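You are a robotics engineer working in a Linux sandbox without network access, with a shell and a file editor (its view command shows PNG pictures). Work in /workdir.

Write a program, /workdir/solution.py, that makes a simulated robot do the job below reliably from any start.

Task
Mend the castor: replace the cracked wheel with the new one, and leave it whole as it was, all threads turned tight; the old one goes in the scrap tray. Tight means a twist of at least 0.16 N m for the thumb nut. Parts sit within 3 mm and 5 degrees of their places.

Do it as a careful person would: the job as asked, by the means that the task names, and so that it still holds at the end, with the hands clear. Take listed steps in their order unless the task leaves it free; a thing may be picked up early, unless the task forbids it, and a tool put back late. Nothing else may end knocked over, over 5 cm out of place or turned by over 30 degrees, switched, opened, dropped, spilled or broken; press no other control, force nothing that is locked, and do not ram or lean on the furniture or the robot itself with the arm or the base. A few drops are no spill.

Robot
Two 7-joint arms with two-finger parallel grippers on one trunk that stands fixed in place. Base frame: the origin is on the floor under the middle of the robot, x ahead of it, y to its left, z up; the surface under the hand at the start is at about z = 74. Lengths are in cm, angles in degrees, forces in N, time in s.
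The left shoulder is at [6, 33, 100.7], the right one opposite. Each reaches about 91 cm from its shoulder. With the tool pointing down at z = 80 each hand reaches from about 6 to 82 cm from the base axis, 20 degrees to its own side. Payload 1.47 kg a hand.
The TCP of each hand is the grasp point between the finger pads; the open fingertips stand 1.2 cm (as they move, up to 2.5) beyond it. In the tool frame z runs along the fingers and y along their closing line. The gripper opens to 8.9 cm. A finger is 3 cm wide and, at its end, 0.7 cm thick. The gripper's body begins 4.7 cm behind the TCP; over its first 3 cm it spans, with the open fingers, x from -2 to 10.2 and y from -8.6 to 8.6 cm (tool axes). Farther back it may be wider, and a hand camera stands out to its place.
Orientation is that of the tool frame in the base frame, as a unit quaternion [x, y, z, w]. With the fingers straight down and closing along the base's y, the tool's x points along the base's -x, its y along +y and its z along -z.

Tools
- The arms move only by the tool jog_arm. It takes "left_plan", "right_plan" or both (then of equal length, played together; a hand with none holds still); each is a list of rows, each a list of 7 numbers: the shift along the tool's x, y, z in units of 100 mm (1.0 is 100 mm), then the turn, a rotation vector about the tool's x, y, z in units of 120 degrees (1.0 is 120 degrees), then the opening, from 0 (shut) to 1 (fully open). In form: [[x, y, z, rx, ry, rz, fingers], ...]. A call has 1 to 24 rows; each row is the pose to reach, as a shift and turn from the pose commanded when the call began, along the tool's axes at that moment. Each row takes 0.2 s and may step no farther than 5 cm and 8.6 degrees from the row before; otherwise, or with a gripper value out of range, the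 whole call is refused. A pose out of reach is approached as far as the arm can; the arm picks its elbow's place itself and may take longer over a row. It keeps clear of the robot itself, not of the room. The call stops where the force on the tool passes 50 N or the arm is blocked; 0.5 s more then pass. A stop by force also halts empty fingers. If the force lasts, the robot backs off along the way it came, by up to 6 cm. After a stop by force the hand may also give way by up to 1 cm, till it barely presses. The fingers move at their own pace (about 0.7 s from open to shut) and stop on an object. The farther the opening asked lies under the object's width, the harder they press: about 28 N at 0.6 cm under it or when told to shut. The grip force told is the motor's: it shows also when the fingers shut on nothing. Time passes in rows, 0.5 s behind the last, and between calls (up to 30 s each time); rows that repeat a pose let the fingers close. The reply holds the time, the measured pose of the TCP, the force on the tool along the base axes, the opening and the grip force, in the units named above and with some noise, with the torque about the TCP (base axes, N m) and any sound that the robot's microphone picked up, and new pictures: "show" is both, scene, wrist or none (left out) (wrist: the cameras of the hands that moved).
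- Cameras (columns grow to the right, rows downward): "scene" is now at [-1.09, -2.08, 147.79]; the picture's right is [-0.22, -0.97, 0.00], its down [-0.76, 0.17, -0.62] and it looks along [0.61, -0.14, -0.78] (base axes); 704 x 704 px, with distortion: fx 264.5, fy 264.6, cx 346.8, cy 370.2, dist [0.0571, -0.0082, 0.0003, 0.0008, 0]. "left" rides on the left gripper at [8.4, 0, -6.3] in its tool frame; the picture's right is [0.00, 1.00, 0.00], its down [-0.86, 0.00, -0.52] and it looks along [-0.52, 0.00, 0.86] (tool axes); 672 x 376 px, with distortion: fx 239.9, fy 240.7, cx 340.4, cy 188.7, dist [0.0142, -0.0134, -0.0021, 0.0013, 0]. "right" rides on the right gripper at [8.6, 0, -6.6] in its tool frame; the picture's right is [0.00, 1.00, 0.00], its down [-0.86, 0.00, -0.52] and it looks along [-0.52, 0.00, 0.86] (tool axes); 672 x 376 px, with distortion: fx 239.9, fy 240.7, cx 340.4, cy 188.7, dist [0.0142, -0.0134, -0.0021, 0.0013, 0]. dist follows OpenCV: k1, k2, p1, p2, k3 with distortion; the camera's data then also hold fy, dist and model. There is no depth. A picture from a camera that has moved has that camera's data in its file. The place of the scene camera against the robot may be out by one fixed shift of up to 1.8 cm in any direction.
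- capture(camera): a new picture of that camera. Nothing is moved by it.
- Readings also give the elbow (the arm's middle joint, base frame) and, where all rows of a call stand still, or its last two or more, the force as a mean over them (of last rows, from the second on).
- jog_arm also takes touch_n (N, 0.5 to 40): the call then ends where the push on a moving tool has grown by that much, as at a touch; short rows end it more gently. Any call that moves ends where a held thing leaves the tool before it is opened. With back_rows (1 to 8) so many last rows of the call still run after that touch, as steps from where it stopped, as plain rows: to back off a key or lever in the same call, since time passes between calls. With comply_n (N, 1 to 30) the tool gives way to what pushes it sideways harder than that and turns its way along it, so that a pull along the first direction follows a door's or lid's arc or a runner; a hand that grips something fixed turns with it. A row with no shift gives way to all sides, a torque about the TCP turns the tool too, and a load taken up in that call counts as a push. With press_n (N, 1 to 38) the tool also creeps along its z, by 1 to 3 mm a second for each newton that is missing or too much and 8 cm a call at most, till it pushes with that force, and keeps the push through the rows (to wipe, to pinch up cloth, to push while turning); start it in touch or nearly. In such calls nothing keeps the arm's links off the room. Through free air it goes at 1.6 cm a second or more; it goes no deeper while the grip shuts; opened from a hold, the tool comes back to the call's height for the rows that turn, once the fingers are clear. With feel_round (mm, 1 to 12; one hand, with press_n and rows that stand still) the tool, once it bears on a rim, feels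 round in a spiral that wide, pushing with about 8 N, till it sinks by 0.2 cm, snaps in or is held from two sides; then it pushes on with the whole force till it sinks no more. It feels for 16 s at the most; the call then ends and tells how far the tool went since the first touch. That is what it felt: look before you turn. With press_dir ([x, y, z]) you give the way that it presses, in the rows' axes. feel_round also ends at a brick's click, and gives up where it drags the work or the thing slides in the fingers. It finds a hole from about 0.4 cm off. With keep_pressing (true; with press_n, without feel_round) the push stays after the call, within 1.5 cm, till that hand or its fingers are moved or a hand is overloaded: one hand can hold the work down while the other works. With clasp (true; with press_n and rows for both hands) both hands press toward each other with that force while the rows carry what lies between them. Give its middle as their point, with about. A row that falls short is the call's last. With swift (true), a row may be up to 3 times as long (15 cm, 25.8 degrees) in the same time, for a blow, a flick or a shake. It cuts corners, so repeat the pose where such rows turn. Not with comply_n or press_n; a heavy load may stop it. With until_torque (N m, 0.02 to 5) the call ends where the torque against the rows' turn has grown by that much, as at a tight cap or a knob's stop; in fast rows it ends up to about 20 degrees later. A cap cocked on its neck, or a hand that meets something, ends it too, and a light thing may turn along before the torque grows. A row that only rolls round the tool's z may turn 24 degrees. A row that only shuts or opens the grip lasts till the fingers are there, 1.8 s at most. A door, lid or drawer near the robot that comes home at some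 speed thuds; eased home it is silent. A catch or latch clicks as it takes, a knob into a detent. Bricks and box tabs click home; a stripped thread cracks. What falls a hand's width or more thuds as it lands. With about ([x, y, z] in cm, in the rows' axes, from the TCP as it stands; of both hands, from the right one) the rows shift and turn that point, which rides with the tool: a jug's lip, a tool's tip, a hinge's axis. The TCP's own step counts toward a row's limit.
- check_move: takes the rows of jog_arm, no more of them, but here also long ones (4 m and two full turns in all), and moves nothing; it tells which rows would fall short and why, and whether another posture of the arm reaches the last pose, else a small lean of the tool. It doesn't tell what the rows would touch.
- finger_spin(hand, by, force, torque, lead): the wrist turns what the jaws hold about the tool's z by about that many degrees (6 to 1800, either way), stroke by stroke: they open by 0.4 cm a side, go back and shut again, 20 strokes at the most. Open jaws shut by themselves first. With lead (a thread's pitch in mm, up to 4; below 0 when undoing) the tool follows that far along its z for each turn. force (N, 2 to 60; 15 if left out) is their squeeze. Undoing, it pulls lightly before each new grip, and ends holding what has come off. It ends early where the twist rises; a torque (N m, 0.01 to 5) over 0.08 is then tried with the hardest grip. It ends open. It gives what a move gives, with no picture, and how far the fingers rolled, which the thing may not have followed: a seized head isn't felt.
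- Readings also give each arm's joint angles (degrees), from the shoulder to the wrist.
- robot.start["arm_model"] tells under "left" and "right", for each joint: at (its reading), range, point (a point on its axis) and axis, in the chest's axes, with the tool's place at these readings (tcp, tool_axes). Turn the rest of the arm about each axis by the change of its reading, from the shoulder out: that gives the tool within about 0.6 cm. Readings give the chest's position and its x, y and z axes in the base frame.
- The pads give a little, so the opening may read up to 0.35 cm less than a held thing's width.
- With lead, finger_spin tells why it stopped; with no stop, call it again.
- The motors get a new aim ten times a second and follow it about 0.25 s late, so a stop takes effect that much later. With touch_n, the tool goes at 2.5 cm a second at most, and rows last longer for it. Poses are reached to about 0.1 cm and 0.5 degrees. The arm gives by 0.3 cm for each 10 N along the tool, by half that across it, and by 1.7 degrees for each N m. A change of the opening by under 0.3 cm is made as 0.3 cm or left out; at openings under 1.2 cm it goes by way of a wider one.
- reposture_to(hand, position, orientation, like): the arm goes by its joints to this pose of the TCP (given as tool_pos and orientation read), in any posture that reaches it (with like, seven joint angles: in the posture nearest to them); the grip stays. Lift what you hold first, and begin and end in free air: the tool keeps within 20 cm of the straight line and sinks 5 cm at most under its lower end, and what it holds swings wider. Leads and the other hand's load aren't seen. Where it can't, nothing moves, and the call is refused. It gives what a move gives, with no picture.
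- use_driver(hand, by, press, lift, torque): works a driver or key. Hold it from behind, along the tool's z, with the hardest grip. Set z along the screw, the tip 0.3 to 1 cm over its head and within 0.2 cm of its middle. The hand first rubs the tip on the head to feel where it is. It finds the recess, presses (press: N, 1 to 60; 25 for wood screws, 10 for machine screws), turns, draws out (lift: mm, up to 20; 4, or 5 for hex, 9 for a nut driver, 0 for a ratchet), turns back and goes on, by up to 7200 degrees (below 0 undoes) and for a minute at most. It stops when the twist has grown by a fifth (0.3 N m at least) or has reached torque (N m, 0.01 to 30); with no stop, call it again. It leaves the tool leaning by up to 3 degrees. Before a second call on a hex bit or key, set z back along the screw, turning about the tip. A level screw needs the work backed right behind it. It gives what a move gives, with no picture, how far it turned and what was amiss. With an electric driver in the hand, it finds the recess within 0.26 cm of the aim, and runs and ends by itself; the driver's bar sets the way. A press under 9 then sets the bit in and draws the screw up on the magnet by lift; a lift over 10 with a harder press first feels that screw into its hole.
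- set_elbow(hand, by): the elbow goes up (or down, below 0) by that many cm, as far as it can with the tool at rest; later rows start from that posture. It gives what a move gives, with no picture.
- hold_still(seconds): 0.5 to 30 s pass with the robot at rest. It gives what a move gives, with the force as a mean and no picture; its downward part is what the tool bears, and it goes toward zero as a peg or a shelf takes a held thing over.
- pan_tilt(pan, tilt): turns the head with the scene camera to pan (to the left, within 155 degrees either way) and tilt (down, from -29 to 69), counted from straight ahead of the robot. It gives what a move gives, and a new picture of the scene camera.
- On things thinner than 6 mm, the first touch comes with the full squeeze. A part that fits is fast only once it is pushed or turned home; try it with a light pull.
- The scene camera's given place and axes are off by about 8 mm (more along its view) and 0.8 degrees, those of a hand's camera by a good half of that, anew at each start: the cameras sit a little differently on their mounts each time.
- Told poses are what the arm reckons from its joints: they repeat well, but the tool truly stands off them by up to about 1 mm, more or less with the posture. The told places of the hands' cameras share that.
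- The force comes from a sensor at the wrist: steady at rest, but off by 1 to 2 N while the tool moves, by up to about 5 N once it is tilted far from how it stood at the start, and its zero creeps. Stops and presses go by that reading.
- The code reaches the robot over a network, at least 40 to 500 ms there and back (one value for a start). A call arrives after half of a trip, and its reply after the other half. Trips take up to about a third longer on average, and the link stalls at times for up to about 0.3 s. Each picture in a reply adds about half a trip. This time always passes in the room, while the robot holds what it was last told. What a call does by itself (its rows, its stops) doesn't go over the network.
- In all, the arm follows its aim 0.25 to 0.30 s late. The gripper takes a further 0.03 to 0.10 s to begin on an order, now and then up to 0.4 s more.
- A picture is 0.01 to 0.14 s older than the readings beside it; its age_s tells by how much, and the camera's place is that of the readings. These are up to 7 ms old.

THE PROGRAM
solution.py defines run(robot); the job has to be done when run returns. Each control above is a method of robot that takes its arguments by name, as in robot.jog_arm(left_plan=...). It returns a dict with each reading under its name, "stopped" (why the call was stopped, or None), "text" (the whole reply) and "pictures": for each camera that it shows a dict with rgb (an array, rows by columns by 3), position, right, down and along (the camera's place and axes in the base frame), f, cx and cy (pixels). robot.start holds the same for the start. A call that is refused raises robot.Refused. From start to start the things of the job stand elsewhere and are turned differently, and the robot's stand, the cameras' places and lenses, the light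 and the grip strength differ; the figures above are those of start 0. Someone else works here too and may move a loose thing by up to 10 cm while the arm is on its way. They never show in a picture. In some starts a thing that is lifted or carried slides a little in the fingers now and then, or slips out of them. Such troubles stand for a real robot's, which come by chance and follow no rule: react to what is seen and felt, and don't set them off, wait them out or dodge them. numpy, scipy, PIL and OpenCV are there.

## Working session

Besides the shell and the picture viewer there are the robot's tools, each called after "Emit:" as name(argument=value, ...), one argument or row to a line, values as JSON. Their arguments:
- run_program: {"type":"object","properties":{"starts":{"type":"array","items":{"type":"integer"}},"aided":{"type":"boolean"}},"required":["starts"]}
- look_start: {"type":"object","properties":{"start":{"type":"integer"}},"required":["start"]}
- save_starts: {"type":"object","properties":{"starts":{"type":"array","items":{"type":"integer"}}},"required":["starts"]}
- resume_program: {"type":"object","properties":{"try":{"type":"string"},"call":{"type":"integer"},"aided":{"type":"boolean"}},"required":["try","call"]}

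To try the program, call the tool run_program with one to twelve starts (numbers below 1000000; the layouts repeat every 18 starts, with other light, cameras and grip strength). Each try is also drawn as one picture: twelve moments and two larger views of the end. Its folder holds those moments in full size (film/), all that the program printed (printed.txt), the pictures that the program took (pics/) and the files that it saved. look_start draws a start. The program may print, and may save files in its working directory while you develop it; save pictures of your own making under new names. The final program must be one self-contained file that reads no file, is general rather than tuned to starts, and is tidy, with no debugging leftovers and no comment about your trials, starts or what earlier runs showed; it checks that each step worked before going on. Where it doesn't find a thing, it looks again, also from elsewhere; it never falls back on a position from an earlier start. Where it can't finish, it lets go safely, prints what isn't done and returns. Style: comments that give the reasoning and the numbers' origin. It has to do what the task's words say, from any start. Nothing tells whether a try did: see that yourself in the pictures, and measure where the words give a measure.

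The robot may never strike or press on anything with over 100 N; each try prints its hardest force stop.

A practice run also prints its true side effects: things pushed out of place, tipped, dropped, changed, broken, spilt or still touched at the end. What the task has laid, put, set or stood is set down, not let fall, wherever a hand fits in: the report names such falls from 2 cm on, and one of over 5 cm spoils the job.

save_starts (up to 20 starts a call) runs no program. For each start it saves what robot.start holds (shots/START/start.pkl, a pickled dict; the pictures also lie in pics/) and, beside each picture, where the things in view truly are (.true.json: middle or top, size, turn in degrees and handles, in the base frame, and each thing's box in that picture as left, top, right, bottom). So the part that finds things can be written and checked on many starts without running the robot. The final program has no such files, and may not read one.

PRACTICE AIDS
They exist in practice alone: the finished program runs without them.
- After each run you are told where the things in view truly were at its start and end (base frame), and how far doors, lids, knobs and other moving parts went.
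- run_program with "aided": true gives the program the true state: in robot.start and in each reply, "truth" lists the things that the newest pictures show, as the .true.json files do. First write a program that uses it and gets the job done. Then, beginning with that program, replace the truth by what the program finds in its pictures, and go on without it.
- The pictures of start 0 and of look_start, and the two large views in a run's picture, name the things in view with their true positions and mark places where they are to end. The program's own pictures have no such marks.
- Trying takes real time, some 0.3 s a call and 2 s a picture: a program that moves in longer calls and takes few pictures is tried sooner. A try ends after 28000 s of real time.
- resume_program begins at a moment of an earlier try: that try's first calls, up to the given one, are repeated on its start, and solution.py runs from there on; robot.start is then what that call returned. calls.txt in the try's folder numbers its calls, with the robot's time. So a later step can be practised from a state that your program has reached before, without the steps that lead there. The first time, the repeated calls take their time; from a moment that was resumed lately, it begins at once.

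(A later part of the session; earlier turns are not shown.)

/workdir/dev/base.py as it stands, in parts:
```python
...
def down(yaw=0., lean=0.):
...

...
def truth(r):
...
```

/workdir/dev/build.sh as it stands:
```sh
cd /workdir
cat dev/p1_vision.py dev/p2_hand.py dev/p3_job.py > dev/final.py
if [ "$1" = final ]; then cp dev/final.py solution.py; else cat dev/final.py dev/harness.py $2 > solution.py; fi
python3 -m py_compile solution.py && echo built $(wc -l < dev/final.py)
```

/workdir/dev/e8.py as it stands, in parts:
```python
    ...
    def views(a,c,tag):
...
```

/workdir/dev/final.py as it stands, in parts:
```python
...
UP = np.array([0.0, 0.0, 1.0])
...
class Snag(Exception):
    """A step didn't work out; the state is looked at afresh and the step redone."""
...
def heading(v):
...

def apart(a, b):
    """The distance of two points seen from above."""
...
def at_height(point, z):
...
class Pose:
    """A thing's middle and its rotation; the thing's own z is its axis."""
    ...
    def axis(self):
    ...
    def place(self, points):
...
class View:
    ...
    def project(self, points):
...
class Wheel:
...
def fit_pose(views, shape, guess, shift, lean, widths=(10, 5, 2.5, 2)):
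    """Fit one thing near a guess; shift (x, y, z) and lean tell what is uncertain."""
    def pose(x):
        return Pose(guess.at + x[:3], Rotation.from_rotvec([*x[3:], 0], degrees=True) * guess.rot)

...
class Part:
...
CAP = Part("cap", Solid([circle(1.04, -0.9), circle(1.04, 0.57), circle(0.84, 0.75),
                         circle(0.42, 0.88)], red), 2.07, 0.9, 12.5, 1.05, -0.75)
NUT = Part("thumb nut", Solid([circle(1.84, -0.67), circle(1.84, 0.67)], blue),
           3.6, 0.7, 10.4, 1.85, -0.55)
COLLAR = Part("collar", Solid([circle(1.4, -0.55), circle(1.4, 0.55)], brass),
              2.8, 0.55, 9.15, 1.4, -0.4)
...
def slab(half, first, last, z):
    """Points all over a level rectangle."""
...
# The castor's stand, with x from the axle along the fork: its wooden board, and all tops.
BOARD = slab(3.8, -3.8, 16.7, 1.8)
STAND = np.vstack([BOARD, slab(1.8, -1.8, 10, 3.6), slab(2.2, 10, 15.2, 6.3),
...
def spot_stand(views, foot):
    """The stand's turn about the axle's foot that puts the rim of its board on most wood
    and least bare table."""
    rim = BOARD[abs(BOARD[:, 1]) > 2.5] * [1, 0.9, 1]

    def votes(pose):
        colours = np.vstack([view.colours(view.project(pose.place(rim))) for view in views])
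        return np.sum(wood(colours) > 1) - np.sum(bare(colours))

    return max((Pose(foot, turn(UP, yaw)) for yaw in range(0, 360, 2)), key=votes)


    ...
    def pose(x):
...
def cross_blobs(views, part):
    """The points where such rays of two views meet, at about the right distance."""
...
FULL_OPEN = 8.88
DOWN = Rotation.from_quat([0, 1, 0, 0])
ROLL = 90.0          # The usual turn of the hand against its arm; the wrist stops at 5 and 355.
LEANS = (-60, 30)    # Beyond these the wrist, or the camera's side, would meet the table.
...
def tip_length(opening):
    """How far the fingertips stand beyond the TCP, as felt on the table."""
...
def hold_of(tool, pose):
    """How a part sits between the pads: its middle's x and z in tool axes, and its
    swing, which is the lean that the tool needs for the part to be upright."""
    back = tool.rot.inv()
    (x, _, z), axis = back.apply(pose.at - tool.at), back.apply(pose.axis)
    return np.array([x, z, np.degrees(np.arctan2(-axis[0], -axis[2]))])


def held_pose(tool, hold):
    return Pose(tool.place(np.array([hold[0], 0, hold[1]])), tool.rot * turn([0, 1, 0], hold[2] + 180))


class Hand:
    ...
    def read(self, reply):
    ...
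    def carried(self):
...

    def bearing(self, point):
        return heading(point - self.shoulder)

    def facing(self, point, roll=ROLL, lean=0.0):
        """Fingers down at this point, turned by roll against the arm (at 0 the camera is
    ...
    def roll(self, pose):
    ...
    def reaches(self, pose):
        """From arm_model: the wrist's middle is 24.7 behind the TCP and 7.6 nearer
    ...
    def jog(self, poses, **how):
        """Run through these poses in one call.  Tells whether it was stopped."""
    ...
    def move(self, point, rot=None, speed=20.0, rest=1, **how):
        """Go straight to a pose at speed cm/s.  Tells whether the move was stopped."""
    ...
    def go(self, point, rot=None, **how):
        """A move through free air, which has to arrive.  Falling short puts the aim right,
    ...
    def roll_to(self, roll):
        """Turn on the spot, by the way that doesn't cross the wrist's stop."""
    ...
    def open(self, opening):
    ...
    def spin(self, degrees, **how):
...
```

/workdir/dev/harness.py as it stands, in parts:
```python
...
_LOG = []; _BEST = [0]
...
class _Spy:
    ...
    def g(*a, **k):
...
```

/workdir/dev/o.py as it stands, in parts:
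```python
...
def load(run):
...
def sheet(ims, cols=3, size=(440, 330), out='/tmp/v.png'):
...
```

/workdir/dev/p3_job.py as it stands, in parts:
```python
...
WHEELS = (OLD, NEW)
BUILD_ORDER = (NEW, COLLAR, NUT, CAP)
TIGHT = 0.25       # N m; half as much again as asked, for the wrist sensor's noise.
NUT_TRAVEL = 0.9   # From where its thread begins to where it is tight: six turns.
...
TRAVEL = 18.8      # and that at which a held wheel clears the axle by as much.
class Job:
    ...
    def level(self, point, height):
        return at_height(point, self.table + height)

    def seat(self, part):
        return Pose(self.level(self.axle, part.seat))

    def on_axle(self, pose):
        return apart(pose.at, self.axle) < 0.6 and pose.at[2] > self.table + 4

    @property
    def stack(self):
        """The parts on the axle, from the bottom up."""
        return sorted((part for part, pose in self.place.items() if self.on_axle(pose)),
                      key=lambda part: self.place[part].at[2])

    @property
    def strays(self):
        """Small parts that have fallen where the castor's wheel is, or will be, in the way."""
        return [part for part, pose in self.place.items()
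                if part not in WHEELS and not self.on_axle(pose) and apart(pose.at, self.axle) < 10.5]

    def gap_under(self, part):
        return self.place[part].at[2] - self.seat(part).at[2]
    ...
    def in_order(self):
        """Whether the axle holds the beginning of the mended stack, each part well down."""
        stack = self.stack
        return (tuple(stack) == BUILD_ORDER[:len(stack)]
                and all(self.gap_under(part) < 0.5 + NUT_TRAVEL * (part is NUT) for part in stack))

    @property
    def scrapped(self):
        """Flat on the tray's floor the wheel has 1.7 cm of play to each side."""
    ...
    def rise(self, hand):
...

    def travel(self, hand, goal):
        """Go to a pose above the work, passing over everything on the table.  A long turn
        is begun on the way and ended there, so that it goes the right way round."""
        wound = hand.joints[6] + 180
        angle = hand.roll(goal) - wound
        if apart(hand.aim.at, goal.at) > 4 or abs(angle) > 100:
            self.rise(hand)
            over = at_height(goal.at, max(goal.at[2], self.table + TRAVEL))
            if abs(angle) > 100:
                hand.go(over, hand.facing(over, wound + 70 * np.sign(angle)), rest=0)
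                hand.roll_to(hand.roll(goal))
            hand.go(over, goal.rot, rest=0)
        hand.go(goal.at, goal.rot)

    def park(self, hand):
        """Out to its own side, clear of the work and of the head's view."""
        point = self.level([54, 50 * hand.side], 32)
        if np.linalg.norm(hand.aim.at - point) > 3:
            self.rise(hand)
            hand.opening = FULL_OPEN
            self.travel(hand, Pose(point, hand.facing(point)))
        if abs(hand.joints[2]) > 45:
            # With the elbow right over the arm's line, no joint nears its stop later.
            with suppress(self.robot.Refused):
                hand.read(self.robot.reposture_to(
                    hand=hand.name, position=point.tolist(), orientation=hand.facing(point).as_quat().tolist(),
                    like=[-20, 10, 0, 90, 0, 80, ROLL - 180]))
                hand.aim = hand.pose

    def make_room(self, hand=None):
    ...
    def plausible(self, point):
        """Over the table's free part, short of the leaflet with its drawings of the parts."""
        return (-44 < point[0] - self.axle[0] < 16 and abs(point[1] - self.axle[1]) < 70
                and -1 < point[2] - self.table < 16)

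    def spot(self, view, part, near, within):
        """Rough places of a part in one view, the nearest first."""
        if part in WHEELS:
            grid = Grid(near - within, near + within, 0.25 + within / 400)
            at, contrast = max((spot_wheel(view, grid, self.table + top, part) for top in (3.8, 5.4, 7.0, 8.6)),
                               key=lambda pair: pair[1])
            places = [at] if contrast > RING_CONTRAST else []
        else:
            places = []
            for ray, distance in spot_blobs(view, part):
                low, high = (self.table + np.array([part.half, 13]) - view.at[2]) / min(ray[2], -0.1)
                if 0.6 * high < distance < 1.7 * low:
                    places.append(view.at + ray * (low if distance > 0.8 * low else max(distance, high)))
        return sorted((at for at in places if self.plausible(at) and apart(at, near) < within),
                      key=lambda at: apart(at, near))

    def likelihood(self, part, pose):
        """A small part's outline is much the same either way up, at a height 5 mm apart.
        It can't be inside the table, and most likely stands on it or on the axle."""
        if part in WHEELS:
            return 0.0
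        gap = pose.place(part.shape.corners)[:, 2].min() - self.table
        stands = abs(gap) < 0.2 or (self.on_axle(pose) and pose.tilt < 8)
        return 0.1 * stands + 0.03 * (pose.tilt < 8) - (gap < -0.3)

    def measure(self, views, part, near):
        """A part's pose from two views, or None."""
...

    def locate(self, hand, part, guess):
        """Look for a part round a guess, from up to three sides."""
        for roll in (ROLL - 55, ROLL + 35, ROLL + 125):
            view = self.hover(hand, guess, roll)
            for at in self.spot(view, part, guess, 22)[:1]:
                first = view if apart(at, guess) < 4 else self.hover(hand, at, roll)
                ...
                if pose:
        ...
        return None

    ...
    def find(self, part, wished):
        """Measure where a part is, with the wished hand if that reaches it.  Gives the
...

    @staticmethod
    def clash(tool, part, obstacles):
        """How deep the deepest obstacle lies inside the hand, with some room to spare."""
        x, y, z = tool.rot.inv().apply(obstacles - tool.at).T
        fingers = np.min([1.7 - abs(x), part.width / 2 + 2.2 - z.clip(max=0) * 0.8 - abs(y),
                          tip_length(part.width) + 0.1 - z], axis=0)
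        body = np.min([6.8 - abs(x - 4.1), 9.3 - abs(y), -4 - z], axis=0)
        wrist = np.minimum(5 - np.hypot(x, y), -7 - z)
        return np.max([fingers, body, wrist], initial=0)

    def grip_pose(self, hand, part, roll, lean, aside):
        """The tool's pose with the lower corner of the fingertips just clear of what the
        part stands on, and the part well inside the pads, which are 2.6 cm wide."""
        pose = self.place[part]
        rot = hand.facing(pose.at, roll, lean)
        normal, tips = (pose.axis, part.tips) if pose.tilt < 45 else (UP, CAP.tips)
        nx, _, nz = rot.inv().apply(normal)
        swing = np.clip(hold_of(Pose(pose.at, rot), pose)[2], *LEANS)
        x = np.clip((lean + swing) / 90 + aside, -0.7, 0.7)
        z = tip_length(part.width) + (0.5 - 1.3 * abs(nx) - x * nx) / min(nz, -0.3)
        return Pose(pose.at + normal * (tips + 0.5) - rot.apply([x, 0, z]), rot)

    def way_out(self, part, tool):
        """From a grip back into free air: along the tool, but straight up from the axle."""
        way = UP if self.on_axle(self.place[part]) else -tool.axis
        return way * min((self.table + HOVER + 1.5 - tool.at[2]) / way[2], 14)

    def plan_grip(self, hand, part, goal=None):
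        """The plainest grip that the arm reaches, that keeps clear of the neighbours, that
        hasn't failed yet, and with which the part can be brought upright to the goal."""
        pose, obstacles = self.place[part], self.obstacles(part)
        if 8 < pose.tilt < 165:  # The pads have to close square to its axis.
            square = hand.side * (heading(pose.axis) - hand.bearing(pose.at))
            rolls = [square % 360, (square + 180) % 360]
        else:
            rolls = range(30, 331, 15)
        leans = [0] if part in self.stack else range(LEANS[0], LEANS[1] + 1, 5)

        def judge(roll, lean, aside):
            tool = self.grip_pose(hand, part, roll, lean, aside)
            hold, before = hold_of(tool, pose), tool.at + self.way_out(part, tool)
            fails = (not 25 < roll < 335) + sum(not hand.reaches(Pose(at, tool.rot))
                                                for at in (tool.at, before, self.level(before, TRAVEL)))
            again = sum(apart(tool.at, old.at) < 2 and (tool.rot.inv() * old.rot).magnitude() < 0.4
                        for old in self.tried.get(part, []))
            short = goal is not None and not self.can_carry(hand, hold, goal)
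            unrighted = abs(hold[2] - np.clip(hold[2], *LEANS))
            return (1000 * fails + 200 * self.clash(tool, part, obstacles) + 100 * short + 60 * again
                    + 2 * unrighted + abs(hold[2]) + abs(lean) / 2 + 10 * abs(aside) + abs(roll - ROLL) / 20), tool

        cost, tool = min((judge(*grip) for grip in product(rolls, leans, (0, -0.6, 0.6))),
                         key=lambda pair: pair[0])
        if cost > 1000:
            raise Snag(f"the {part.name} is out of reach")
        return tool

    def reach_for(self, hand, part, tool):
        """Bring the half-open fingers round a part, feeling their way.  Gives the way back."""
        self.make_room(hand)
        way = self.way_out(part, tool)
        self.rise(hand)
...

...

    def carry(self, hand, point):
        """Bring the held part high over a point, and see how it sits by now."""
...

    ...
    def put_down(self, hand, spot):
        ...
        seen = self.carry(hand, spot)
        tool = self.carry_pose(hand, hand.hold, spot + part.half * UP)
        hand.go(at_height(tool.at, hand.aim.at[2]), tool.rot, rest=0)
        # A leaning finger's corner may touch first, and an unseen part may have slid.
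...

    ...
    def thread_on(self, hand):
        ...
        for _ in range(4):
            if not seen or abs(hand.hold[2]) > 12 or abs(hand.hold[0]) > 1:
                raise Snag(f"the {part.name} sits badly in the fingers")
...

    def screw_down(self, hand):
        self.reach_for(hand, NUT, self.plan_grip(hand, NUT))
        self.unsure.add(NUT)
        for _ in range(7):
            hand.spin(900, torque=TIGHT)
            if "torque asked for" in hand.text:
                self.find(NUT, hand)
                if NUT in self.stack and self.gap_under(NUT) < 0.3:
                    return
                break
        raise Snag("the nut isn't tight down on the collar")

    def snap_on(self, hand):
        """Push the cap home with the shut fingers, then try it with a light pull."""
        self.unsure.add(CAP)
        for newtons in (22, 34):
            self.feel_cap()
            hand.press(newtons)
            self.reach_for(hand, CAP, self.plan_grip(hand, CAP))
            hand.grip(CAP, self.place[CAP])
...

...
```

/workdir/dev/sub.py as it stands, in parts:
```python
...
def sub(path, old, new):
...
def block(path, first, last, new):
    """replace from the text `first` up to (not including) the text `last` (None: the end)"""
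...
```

View /tmp/v.png

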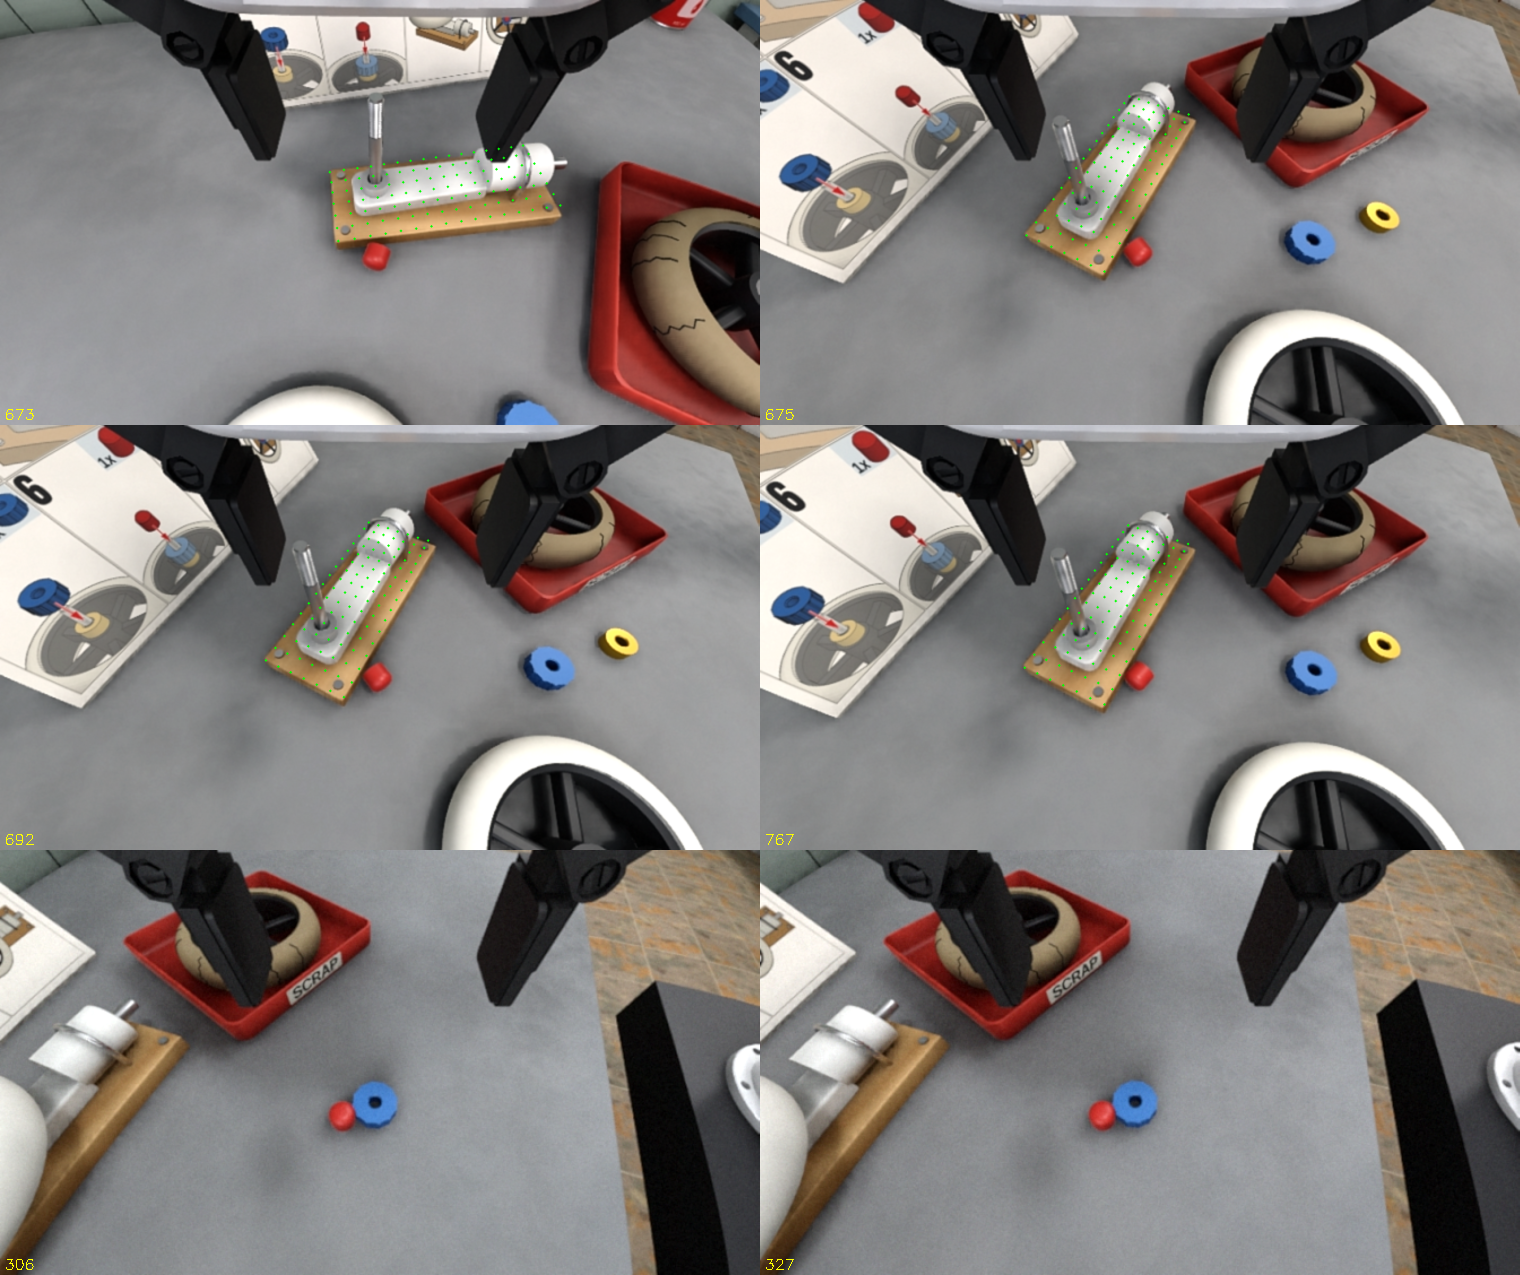

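```bash
cd /workdir; cat > dev/t7.py <<'E'
"""natural slips: where the hand was and where the part came to rest"""
import sys,re,glob
for run in sys.argv[1:]:
    try: L=open(run+'/log.txt').read().split('\n')
    except: continue
    axle=[l for l in L if l.startswith('CAL')][-1].split('axle')[1] if any(l.startswith('CAL') for l in L) else ''
    for i,l in enumerate(L):
        if l.startswith('!!') and 'has left' in l and not any(x.startswith('DROP') for x in L[i-3:i]):
            name=re.search(r': the (.*) has left',l)[1]
            call=[x for x in L[:i] if re.match(r'  \d+ ',x)][-1]
            grip=[x for x in L[:i] if re.match(r'  \d+ ',x)]
            k=len(grip)-2
            while k>0 and (float(re.search(r' g([\d.]+)',grip[k])[1])>15 if ' g' in grip[k] else True): k-=1
            seen=next((x for x in L[i:] if x.startswith('SEEN') and name in x),'')
            print(run[5:], l.split('SNAG in ')[1].split(':')[0], name, 'axle',axle, 'from',re.search(r'p\[.*?\]',grip[k+1])[0], 'dt',round(float(call.split()[1])-float(grip[k+1].split()[1]),1), 'at',re.search(r'p\[.*?\]',call)[0], '->', seen.split('true')[-1] if 'true' in seen else seen[:90])
E
python3 dev/t7.py runs/0*
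```

```text
013_start1 lower collar axle  [66.05, 10.03, 80.63] from p[66.11, 10.01, 85.22] dt 12.3 at p[50.6, 24.54, 79.16] -> 
017_start11 pick new wheel axle  [71.0, 9.98, 80.62] from p[66.06, 28.04, 79.11] dt 3.5 at p[66.12, 28.12, 90.24] ->  [66.1, 28.2, 75.9] tilt 0
017_start11 pick thumb nut axle  [71.0, 9.98, 80.62] from p[50.95, 14.9, 76.57] dt 3.7 at p[50.92, 14.82, 90.57] ->  [50.6, 15.0, 74.7] tilt 0
017_start12 thread_on collar axle  [65.96, 5.03, 80.75] from p[41.7, 15.38, 76.52] dt 6.3 at p[59.21, 7.99, 92.79] ->  [54.0, 10.1, 74.5] tilt 0
017_start5 put_down new wheel axle  [65.99, -5.01, 80.64] from p[60.5, 24.8, 79.08] dt 4.8 at p[60.48, 24.87, 92.77] ->  [60.5, 24.9, 75.9] tilt 0
017_start8 draw_off cracked wheel axle  [60.97, 0.02, 80.73] from p[61.05, -0.06, 84.0] dt 2.4 at p[60.98, -0.08, 88.79] ->  [61.0, 0.0, 80.7] tilt 0
017_start8 draw_off cracked wheel axle  [60.97, 0.02, 80.73] from p[60.99, -0.06, 83.96] dt 1.6 at p[61.04, -0.01, 86.75] ->  [61.0, 0.0, 80.7] tilt 0
017_start8 pick collar axle  [60.97, 0.02, 80.73] from p[39.08, 6.96, 76.66] dt 3.8 at p[39.05, 6.95, 90.75] ->  [39.1, 7.0, 74.5] tilt 0
018_start20 pick collar axle  [61.01, -10.0, 80.63] from p[54.19, -3.82, 76.48] dt 4.1 at p[54.15, -3.84, 88.58] ->  [53.1, -2.6, 74.5] tilt 180
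018_start20 pick thumb nut axle  [61.01, -10.0, 80.63] from p[40.98, -14.83, 76.43] dt 3.7 at p[40.93, -14.89, 83.98] ->  [41.0, -14.9, 74.7] tilt 0
018_start21 pick new wheel axle  [61.0, -4.97, 80.67] from p[60.11, 16.43, 80.34] dt 0.0 at p[60.11, 16.43, 80.34] ->  [60.0, 16.4, 75.9] tilt 0
018_start22 put_down collar axle  [61.07, -0.06, 80.64] from p[61.02, -0.01, 85.22] dt 7.2 at p[41.43, 11.6, 92.52] ->  [31.3, 3.9, 74.5] tilt 180
018_start22 pick cracked wheel axle  [61.07, -0.06, 80.64] from p[38.05, -9.07, 79.1] dt 4.1 at p[37.99, -9.09, 88.74] ->  [38.0, -9.0, 75.9] tilt 0
018_start23 pick thumb nut axle  [66.01, -5.01, 80.56] from p[53.41, -15.14, 78.56] dt 4.3 at p[56.68, -15.59, 90.98] ->  [49.4, -14.9, 74.7] tilt 180
018_start25 pick new wheel axle  [66.08, 9.97, 80.6] from p[61.49, 28.63, 79.15] dt 3.4 at p[61.49, 28.69, 91.14] ->  [62.8, 28.9, 75.9] tilt 0
018_start25 pick new wheel axle  [66.08, 9.97, 80.6] from p[62.83, 28.95, 79.13] dt 4.1 at p[62.85, 28.83, 91.07] ->  [61.9, 28.7, 75.9] tilt 0
018_start26 put_down cap axle  [61.02, 0.03, 80.7] from p[57.74, 5.04, 78.44] dt 13.6 at p[42.98, 17.86, 92.77] ->  [57.9, 2.5, 76.9] tilt 129
018_start26 thread_on cap axle  [61.02, 0.03, 80.7] from p[52.28, 21.43, 76.57] dt 6.7 at p[58.69, 31.65, 90.53] ->  [47.3, 34.5, 74.9] tilt 180
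```

```bash
cd /workdir; cat > /tmp/a.py <<'E'
exec(open('/workdir/dev/o.py').read())
ims={0:[],1:[]}
for run in ('018_start20','018_start21','018_start22','018_start24'):
    V=load('runs/'+run)
    for n,v in V.items():
        t=v.truth.get('brass collar')
        if not t or v.hand not in('left','right') or t['centre'][2]>74.8 or apart(v.tool.at,t['centre'])>3: continue
        p=v.project(np.array(t['centre'],float)+[0,0,.3]).astype(int); s=1 if v.tool.at[2]>80 else 2
        im=np.clip(v.rgb*1.1,0,255).astype(np.uint8)[max(0,p[1]-21*s):p[1]+21*s,max(0,p[0]-28*s):p[0]+28*s,::-1]
        ims[int(t['tilt']>90)].append((cv2.resize(im[::-1,::-1],None,fx=8,fy=8,interpolation=cv2.INTER_CUBIC),f"{run[4:]} {n} tilt {t['tilt']}"))
print(len(ims[0]),len(ims[1]))
sheet(ims[0][:10]+ims[1][:10],cols=5,size=(280,210))
E
python3 /tmp/a.py
```

```text
28 7
```

View /tmp/v.png

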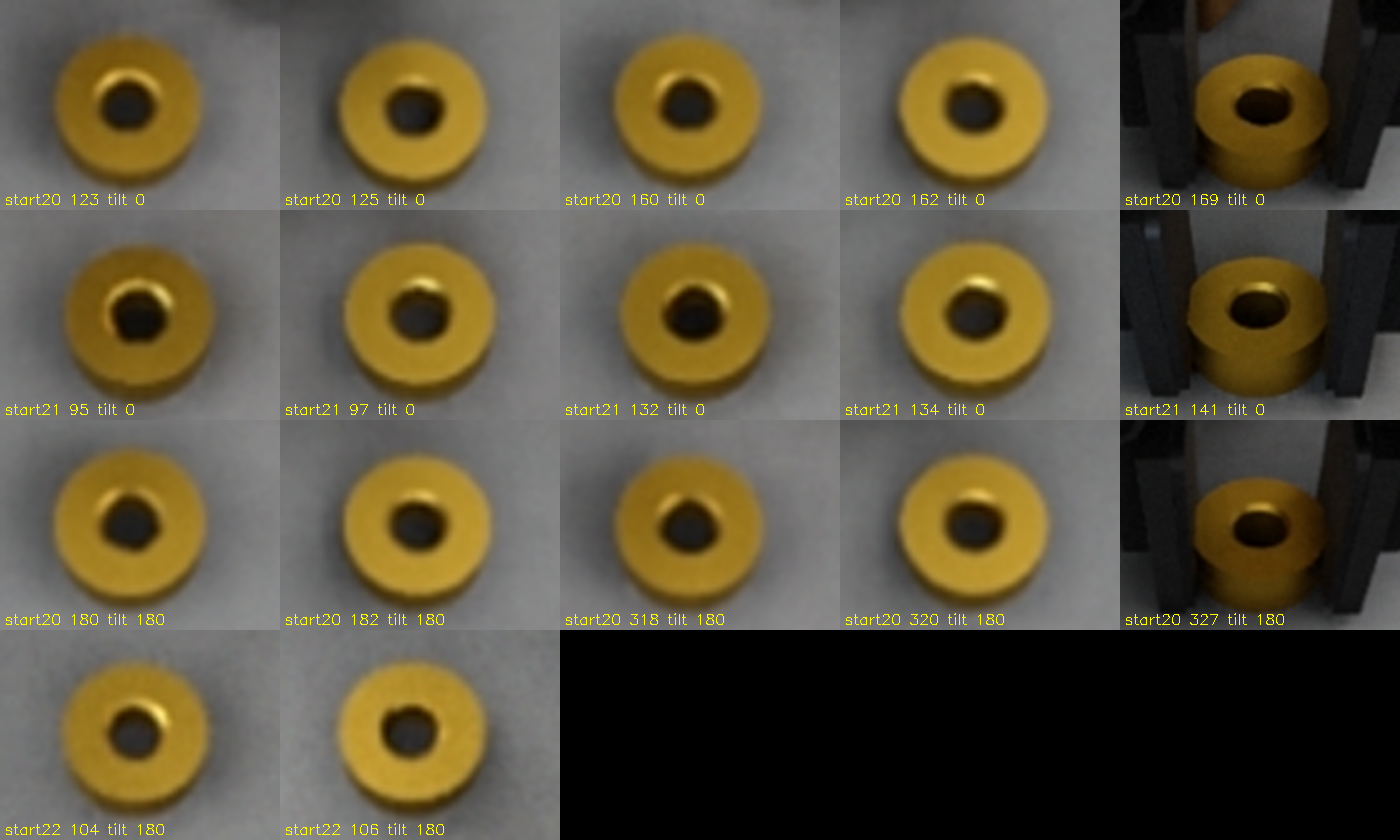

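```bash
cd /workdir; cp -r dev dev_018; cat > /tmp/e.py <<'E'
exec(open('/workdir/dev/sub.py').read())
sub(V, "return Pose(guess.at + x[:3], Rotation.from_rotvec([*x[3:], 0], degrees=True) * guess.rot)",
       "return Pose(guess.at + x[:3], guess.rot * Rotation.from_rotvec([*x[3:], 0], degrees=True))")
sub(V, "BOARD = slab(3.8, -3.8, 16.7, 1.8)", "BOARD = slab(4.1, -4.1, 16.7, 1.8)")
sub(V, "rim = BOARD[abs(BOARD[:, 1]) > 2.5] * [1, 0.9, 1]", "rim = BOARD[abs(BOARD[:, 1]) > 2.5] * [1, 0.85, 1]")

sub(H, """    back = tool.rot.inv()
    (x, _, z), axis = back.apply(pose.at - tool.at), back.apply(pose.axis)
    return np.array([x, z, np.degrees(np.arctan2(-axis[0], -axis[2]))])
""", """    back = tool.rot.inv()
    (x, _, z), axis = back.apply(pose.at - tool.at), back.apply(pose.axis)
    return np.array([x, z, np.copysign(np.degrees(np.arccos(np.clip(-axis[2], -1, 1))), -axis[0])])
""")
sub(H, """    def bearing(self, point):""", """    @property
    def twisted(self):
        \"\"\"A far lean can bend the wrist through straight, and then it runs into its stops.\"\"\"
        return self.joints[5] < 0 or abs(self.joints[4]) > 120

    def bearing(self, point):""")

block(J, "    def travel(self, hand, goal):", "            hand.aim = hand.pose\n", '''    def parking(self, hand):
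        """Out to its own side, clear of the work and of the head's view."""
        point = self.level([54, 50 * hand.side], 32)
        return Pose(point, hand.facing(point))

    def untwist(self, hand):
        """Go by the joints to the parking place, high up because such a way sags.  With the
        elbow right over the arm's line, no joint nears its stop later."""
        goal = self.parking(hand)
        hand.move(at_height(hand.aim.at, goal.at[2]))
        hand.read(self.robot.reposture_to(hand=hand.name, position=goal.at.tolist(),
                                          orientation=goal.rot.as_quat().tolist(),
                                          like=[-20, 10, 0, 90, 0, 80, ROLL - 180]))
        hand.aim = hand.pose

    def travel(self, hand, goal):
        """Go to a pose above the work, passing over everything on the table.  A long turn
        is begun on the way and ended there, so that it goes the right way round."""
        if hand.twisted:
            self.untwist(hand)
        wound = hand.joints[6] + 180
        angle = hand.roll(goal) - wound
        if apart(hand.aim.at, goal.at) > 4 or abs(angle) > 100:
            self.rise(hand)
            over = at_height(goal.at, max(goal.at[2], self.table + TRAVEL))
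            if abs(angle) > 100:
                hand.go(over, hand.facing(over, wound + 70 * np.sign(angle)), rest=0)
                hand.roll_to(hand.roll(goal))
            if over[2] > goal.at[2] + 0.3:
                hand.go(over, goal.rot, rest=0)
        hand.go(goal.at, goal.rot)

    def park(self, hand):
        goal = self.parking(hand)
        if np.linalg.norm(hand.aim.at - goal.at) > 3:
            self.rise(hand)
            hand.opening = FULL_OPEN
            self.travel(hand, goal)
        if abs(hand.joints[2]) > 45:
            with suppress(self.robot.Refused):
                self.untwist(hand)
''')
E
cat dev/sub.py; python3 /tmp/e.py; sed -n 62,112p dev/p3_job.py
```

```text
H='/workdir/dev/p2_hand.py'; J='/workdir/dev/p3_job.py'; V='/workdir/dev/p1_vision.py'
def sub(path, old, new):
    s = open(path).read(); assert s.count(old) == 1, (path, old[:60], s.count(old)); open(path, 'w').write(s.replace(old, new))
def block(path, first, last, new):
    """replace from the text `first` up to (not including) the text `last` (None: the end)"""
    s = open(path).read(); assert s.count(first) == 1, (first, s.count(first)); a = s.index(first); b = len(s) if last is None else s.index(last, a + 1)
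    open(path, 'w').write(s[:a] + new + s[b:])
        return bool(pose and self.tray and apart(pose.at, self.tray.at) < 3 and pose.tilt < 5
                    and pose.at[2] < self.table + TRAY_FLOOR + OLD.half + 0.6)

    def nearer(self, point):
        return min(self.hands, key=lambda hand: apart(hand.shoulder, point))

    def hand_for(self, point, wished):
        return wished if apart(wished.shoulder, point) < REACH - 3 else self.nearer(point)

    # ---- getting about

    def rise(self, hand):
        if hand.aim.at[2] < self.table + TRAVEL - 0.3:
            hand.go(self.level(hand.aim.at, TRAVEL), rest=0)

    def parking(self, hand):
        """Out to its own side, clear of the work and of the head's view."""
        point = self.level([54, 50 * hand.side], 32)
        return Pose(point, hand.facing(point))

    def untwist(self, hand):
        """Go by the joints to the parking place, high up because such a way sags.  With the
        elbow right over the arm's line, no joint nears its stop later."""
        goal = self.parking(hand)
        hand.move(at_height(hand.aim.at, goal.at[2]))
        hand.read(self.robot.reposture_to(hand=hand.name, position=goal.at.tolist(),
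                                          orientation=goal.rot.as_quat().tolist(),
                                          like=[-20, 10, 0, 90, 0, 80, ROLL - 180]))
        hand.aim = hand.pose

    def travel(self, hand, goal):
        """Go to a pose above the work, passing over everything on the table.  A long turn
        is begun on the way and ended there, so that it goes the right way round."""
        if hand.twisted:
            self.untwist(hand)
        wound = hand.joints[6] + 180
        angle = hand.roll(goal) - wound
        if apart(hand.aim.at, goal.at) > 4 or abs(angle) > 100:
            self.rise(hand)
            over = at_height(goal.at, max(goal.at[2], self.table + TRAVEL))
            if abs(angle) > 100:
                hand.go(over, hand.facing(over, wound + 70 * np.sign(angle)), rest=0)
                hand.roll_to(hand.roll(goal))
            if over[2] > goal.at[2] + 0.3:
                hand.go(over, goal.rot, rest=0)
        hand.go(goal.at, goal.rot)

    def park(self, hand):
        goal = self.parking(hand)
        if np.linalg.norm(hand.aim.at - goal.at) > 3:
            self.rise(hand)
```

```bash
cd /workdir; cat > /tmp/e.py <<'E'
exec(open('/workdir/dev/sub.py').read())
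sub(J, """                self.untwist(hand)
            hand.aim = hand.pose
""", """                self.untwist(hand)
""") if False else None
s=open(J).read(); i=s.index('def park'); print(s[i:i+700])
E
python3 /tmp/e.py
```

```text
def parking(self, hand):
        """Out to its own side, clear of the work and of the head's view."""
        point = self.level([54, 50 * hand.side], 32)
        return Pose(point, hand.facing(point))

    def untwist(self, hand):
        """Go by the joints to the parking place, high up because such a way sags.  With the
        elbow right over the arm's line, no joint nears its stop later."""
        goal = self.parking(hand)
        hand.move(at_height(hand.aim.at, goal.at[2]))
        hand.read(self.robot.reposture_to(hand=hand.name, position=goal.at.tolist(),
                                          orientation=goal.rot.as_quat().tolist(),
                                          li
```

```bash
cd /workdir; cat > /tmp/e.py <<'E'
exec(open('/workdir/dev/sub.py').read())
sub(J, """                self.untwist(hand)
            hand.aim = hand.pose
""", """                self.untwist(hand)
""")
sub(H, """    return np.array([x, z, np.copysign(np.degrees(np.arccos(np.clip(-axis[2], -1, 1))), -axis[0])])
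""", """    by_its_ends = abs(axis[1]) > 0.7
    return np.array([x, z, 90 if by_its_ends else np.degrees(np.arctan2(-axis[0], -axis[2]))])
""")
sub(J, """        \"\"\"Whether the axle holds the beginning of the mended stack, each part well down.\"\"\"
        stack = self.stack
        return (tuple(stack) == BUILD_ORDER[:len(stack)]
                and all(self.gap_under(part) < 0.5 + NUT_TRAVEL * (part is NUT) for part in stack))
""", """        \"\"\"Whether the axle holds the beginning of the mended stack, each part well down
        and the right way up.\"\"\"
        stack = self.stack
        return tuple(stack) == BUILD_ORDER[:len(stack)] and all(
            self.gap_under(part) < 0.5 + NUT_TRAVEL * (part is NUT) and self.place[part].tilt < 90
            for part in stack)
""")
sub(J, """        return (-44 < point[0] - self.axle[0] < 16 and abs(point[1] - self.axle[1]) < 70
""", """        return (12 < point[0] < self.axle[0] + 16 and abs(point[1] - self.axle[1]) < 70
""")
block(J, "        if part in WHEELS:\n            starts = [Pose(at) for at in self.spot(views[-1]", "    def locate(", '''        if part in WHEELS:
            # Kept level, the fit isn't drawn to the inner edge of the shiny rim.
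            starts = [(Pose(at), lean) for at in self.spot(views[-1], part, near, 14) for lean in (10, 1e-3)]
        else:
            starts = [(Pose(at, rot), 10) for at in cross_blobs(views, part) if self.plausible(at)
                      for rot in part.lies]
        fits = [fit_pose(views, part.shape, start, (1, 1, 1), lean) for start, lean in starts]
        pose, share = max(fits, key=lambda pair: pair[1] + self.likelihood(part, pair[0]), default=(None, 0))
        if share < 0.45:
            return None
        # Only the cap shows which way up it is.  The others lie as they did, or else upright.
        if part is not CAP and pose.axis @ (self.place.get(part, Pose(near)).axis + 0.3 * UP) < 0:
            pose = Pose(pose.at, pose.rot * DOWN)
        if 8 < pose.tilt < 172:
            return pose
        flat = Rotation.identity() if pose.tilt < 90 else DOWN
        if self.on_axle(pose):
            return Pose(at_height(self.axle, pose.at[2]), flat)
        if abs(pose.at[2] - self.table - part.half) < 0.25:
            pose = Pose(self.level(pose.at, part.half), flat)
            return fit_pose(views, part.shape, pose, (1, 1, 1e-4), 1e-3)[0]
        return pose

''')
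block(J, "    def grip_pose(", "    def way_out(", '''    def grip_pose(self, hand, part, roll, lean, aside):
        """The tool's pose with the lower corner of the fingertips just clear of what the
        part stands on.  The part is well inside the pads, which are 2.6 cm wide, and
        toward the corner that is the lower one now or when it is set down."""
        pose = self.place[part]
        rot = hand.facing(pose.at, roll, lean)
        on_face = abs(pose.axis[2]) > 0.7
        normal, tips = (pose.axis * np.sign(pose.axis[2]), part.tips) if on_face else (UP, CAP.tips)
        nx, _, nz = rot.inv().apply(normal)
        swing = np.clip(hold_of(Pose(pose.at, rot), pose)[2], *LEANS)
        x = np.clip(swing / 120 - 1.5 * nx + aside, -0.7, 0.7)
        z = tip_length(part.width) + (0.5 - 1.3 * abs(nx) - x * nx) / min(nz, -0.3)
        return Pose(pose.at + normal * (tips + 0.5) - rot.apply([x, 0, z]), rot)

''')
block(J, "    def plan_grip(", "    def reach_for(", '''    def plan_grip(self, hand, part, goal=None):
        """The plainest grip that the arm reaches, that keeps clear of the neighbours, that
        hasn't failed yet, and with which the part can be brought upright to the goal."""
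        pose, obstacles = self.place[part], self.obstacles(part)
        rolls = range(30, 331, 15)
        if 8 < pose.tilt < 165:
            # The pads close square to its axis.  The cap, as long as wide, also goes by its ends.
            square = hand.side * (heading(pose.axis) - hand.bearing(pose.at))
            rolls = (square + np.arange(0, 360, 90 if part is CAP and pose.tilt > 80 else 180)) % 360
        leans = [0] if part in self.stack else range(LEANS[0], LEANS[1] + 1, 5)

        def judge(roll, lean, aside):
            tool = self.grip_pose(hand, part, roll, lean, aside)
            hold, before = hold_of(tool, pose), tool.at + self.way_out(part, tool)
            fails = (not 25 < roll < 335) + sum(not hand.reaches(Pose(at, tool.rot))
                                                for at in (tool.at, before, self.level(before, TRAVEL)))
            again = sum(apart(tool.at, old.at) < 2 and (tool.rot.inv() * old.rot).magnitude() < 0.4
                        for old in self.tried.get(part, []))
            short = goal is not None and not self.can_carry(hand, hold, goal)
            shallow = max(0, hold[1] - tip_length(part.width))
            # Set down within 30 degrees of upright, a part settles on its foot.
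            unrighted = max(0, abs(hold[2] - np.clip(hold[2], *LEANS)) - 30)
            return (1000 * fails + 200 * (self.clash(tool, part, obstacles) + shallow) + 100 * short
                    + 60 * again + 2 * unrighted + min(abs(hold[2]), 45) + abs(lean) / 2
                    + 10 * abs(aside) + abs(roll - ROLL) / 20), tool

        cost, tool = min((judge(*grip) for grip in product(rolls, leans, (0, -0.6, 0.6))),
                         key=lambda pair: pair[0])
        if cost > 1000:
            raise Snag(f"the {part.name} is out of reach")
        return tool

''')
block(J, "    @staticmethod\n    def carry_pose(", "    def carry(self", '''    @staticmethod
    def carry_pose(hand, hold, point):
        """The tool's pose that has a part so held upright, or as nearly as can be, with its
        middle at point."""
        rot = hand.facing(point, ROLL, np.clip(hold[2], *LEANS))
        return Pose(point - rot.apply([hold[0], 0, hold[1]]), rot)

    def can_carry(self, hand, hold, point):
        """Whether a part so held can be brought to a point with the fingers about upright."""
        tool = self.carry_pose(hand, hold, point)
        return (abs(hold[2]) < 12 and abs(hold[0]) < 1
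                and hand.reaches(Pose(self.level(tool.at, TRAVEL), tool.rot)))

''')
sub(J, """        tool = self.carry_pose(hand, hand.hold, spot + part.half * UP)
        hand.go(at_height""", """        tilt = np.radians(hand.carried.tilt)
        height = part.half * abs(np.cos(tilt)) + part.radius * np.sin(tilt) * (part not in WHEELS)
        tool = self.carry_pose(hand, hand.hold, spot + height * UP)
        hand.go(at_height""")
sub(J, "if not seen or abs(hand.hold[2]) > 12 or abs(hand.hold[0]) > 1:", "if not (seen and self.can_carry(hand, hand.hold, top)):")
block(J, "    def screw_down(", "    def snap_on(", '''    def screw_down(self, hand):
        """Turn the nut till it bites on the collar.  Both its faces look alike, but upside
        down it drops past the thread and then turns freely."""
        pose = self.place[NUT]
        dropped = self.gap_under(NUT) < 0.2
        self.reach_for(hand, NUT, self.plan_grip(hand, NUT))
        self.unsure.add(NUT)
        for _ in range(1 if dropped else 4):
            hand.spin(900, torque=TIGHT)
            if "torque asked for" in hand.text and hand.width > NUT.width:
                self.find(NUT, hand)
                if NUT in self.stack and self.gap_under(NUT) < 0.3:
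                    return
                raise Snag("the nut is stuck above the collar")
        if dropped:
            self.place[NUT] = Pose(pose.at, DOWN)
        raise Snag("the nut doesn't get tight")

''')
E
python3 /tmp/e.py; sh dev/build.sh; cat dev/t5.py; grep -h -c "finger_spin.*'by': 900" runs/017_start*/log.txt | tr '\n' ' '; grep -h "finger_spin.*'by': 900" runs/017_start[2-5]/log.txt | sed 's/.*} p/p/' | cut -c1-220
```

```text
built 1349
# replay all two-view measurements offline
__name__='x'
exec(open('/workdir/dev/t4.py').read()); exec(open('/workdir/dev/p3_job.py').read())
R={}
for run in sys.argv[1:]:
    V=load(run); ks=sorted(V); job=Job.__new__(Job)
    for l in open(run+'/log.txt'):
        m=re.match(r'CAL \w+ \[.*?\] table (\S+) axle (\[.*\])',l)
        if m: job.table=float(m[1]); job.axle=np.array(eval(m[2]))
        m=re.match(r'SEEN (\d+) (.*?) (Pose|None)',l)
        if not m: continue
        n=int(m[1]); nm,part=N[m[2]]; vs=[V[ks[ks.index(n)-1]],V[n]]; t=vs[1].truth.get(nm)
        if not t: continue
        c=np.array(t['centre']); best=[0]; _f=fit
        def fit(*a,**k):
            r=_f(*a,**k); best[0]=max(best[0],r[1]); return r
        p=job.measure(vs,part,c); fit=_f
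        if p is None or np.abs(p.at-c).max()>.22 or abs(p.tilt-t['tilt'])>3: print(run,n,nm,p and (p.at.round(2),round(p.tilt,1)),c,t['tilt'],round(best[0],2))
        if p: R.setdefault((nm,bool(job.on_axle(p))),[]).append([best[0],*(p.at-c)])
for k,r in sorted(R.items()):
    r=np.array(r); print('  ',k,len(r),'share',np.quantile(r[:,0],[0,.1,.5]).round(2),'mean',r[:,1:].mean(0).round(2),'sd',r[:,1:].std(0).round(2))
3 3 3 3 3 0 3 3 3 3 3 3 p[61.02, 0.09, 86.75] F[-0.7, 0.2, 0.0] w5.4 g0.0 J[35, 40, -6, 77, 5, 64, 87] ['fingers rolled: 900.0', 'strokes: 6']
p[61.04, 0.11, 86.32] F[-0.5, 0.8, -0.2] w5.4 g0.1 J[35, 40, -6, 77, 5, 63, 87] ['fingers rolled: 900.0', 'strokes: 6']
p[61.07, 0.02, 86.21] F[-0.4, 0.6, -0.3] w5.4 g0.0 J[28, 40, 4, 77, -1, 64, 39] ['fingers rolled: 345.0', 'strokes: 4', 'stopped: the twist at the wrist rose to the torque asked for']
p[66.04, -5.06, 86.91] F[0.1, -0.3, -0.5] w5.3 g0.0 J[31, 45, -9, 69, 7, 68, 87] ['fingers rolled: 900.0', 'strokes: 6']
p[66.04, -4.96, 86.56] F[0.2, -0.2, -0.2] w5.19 g0.0 J[30, 45, -8, 69, 6, 67, 87] ['fingers rolled: 900.0', 'strokes: 6']
p[65.96, -5.01, 86.4] F[0.1, -0.1, -0.6] w5.19 g0.2 J[24, 45, 1, 69, 0, 67, 39] ['fingers rolled: 338.0', 'strokes: 4', 'stopped: the twist at the wrist rose to the torque asked for']
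```

```bash
cd /workdir; cat > /tmp/e.py <<'E'
exec(open('/workdir/dev/sub.py').read())
sub(H, "def held_pose(tool, hold):", '''def leftover(hold):
    """How far from upright a part so held stays when the tool leans all it can."""
    return abs(hold[2] - np.clip(hold[2], *LEANS))


def held_pose(tool, hold):''')
sub(J, "unrighted = max(0, abs(hold[2] - np.clip(hold[2], *LEANS)) - 30)", "unrighted = max(0, leftover(hold) - 30)")
sub(J, """        tilt = np.radians(hand.carried.tilt)
        height = part.half * abs(np.cos(tilt)) + part.radius * np.sin(tilt) * (part not in WHEELS)
""", """        tilt = np.radians(leftover(hand.hold))
        height = part.half * abs(np.cos(tilt)) + part.radius * np.sin(tilt)
""")
E
python3 /tmp/e.py; sh dev/build.sh; sed -i 's/job=Job.__new__(Job)/job=Job.__new__(Job); job.place={}/' dev/t5.py; sed -i 's/or abs(p.tilt-t\[.tilt.\])>3/or min(abs(p.tilt-t["tilt"]), abs(180-p.tilt-t["tilt"]) if part is not CAP else 999)>3/' dev/t5.py; nproc; for s in 21 22 23 24 25 26; do python3 dev/t5.py runs/018_start$s > /tmp/t5_$s.txt 2>&1 & done; wait; cat /tmp/t5_2*.txt | grep -v '^   ' | cut -c10-150
```

```text
built 1354
2
start21 242 new wheel (array([61.  , -4.97, 80.45]), 0.0) [61.  -5.  80.7] 0 0.8
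start21 358 new wheel (array([61.  , -4.97, 80.48]), 0.0) [61.  -5.  80.7] 0 0.8
start23 453 axle cap None [60.4 -4.3 75. ] 90 0
start23 484 axle cap None [60.4 -4.3 75. ] 90 0
start23 500 axle cap None [60.4 -4.3 75. ] 90 0
start23 510 axle cap None [60.4 -4.3 75. ] 90 0.3
start23 541 axle cap None [60.4 -4.3 75. ] 90 0
start23 551 axle cap None [60.4 -4.3 75. ] 90 0
start23 561 axle cap None [60.4 -4.3 75. ] 90 0
start23 587 axle cap None [60.4 -4.3 75. ] 90 0
start23 597 axle cap None [60.4 -4.3 75. ] 90 0
start23 607 axle cap (array([61.03, -4.19, 74.74]), 89.6) [60.4 -4.3 75. ] 90 0.87
start24 374 thumb nut (array([63.82, -8.1 , 79.14]), 74.4) [63.4 -7.6 79.3] 96 0.49
start24 384 thumb nut None [63.4 -7.6 79.3] 96 0.44
start24 390 thumb nut (array([63.31, -7.48, 79.25]), 79.2) [63.4 -7.6 79.3] 96 0.54
start24 405 thumb nut (array([63.86, -8.08, 79.06]), 74.3) [63.4 -7.6 79.3] 96 0.56
start24 415 thumb nut None [63.4 -7.6 79.3] 96 0.44
start24 425 thumb nut (array([63.39, -7.5 , 79.16]), 80.8) [63.4 -7.6 79.3] 96 0.55
start24 610 new wheel (array([65.95, -4.92, 80.47]), 0.0) [66.  -5.  80.7] 0 0.79
start26 99 brass collar None [54.4  3.7 75.3] 90 0
start26 114 brass collar None [54.4  3.7 75.3] 90 0
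start26 132 brass collar None [54.4  3.7 75.3] 90 0
start26 642 axle cap None [57.9  2.5 76.9] 129 0
start26 654 axle cap (array([58.1 ,  2.45, 77.14]), 72.1) [57.9  2.5 76.9] 129 0.67
```

```bash
cd /workdir; cat > dev/x_tumble.py <<'E'

# fault injection: the small parts tumble onto the bare table
_TUMBLE = {CAP, NUT, COLLAR}; _put_down = Job.put_down
def _tumble(self, hand, spot):
    part = hand.part
    if part not in _TUMBLE: return _put_down(self, hand, spot)
    _TUMBLE.remove(part)
    rng = np.random.default_rng(int(abs(hand.pose.at.sum()) * 1000))
    at = self.level(spot, rng.uniform(8, 16))
    self.travel(hand, Pose(at, hand.facing(at, ROLL, rng.uniform(-60, -45))))
    hand.read(self.robot.jog_arm(**{hand.name + '_plan': [[0] * 6 + [(part.width + 1.5) / FULL_OPEN]] * 4}))
    _LOG.append(f'DROP {part.name}')
    hand.jog([hand.aim] * 3)
Job.put_down = _tumble
E
sh dev/build.sh dev dev/x_tumble.py
```

```text
built 1354
```

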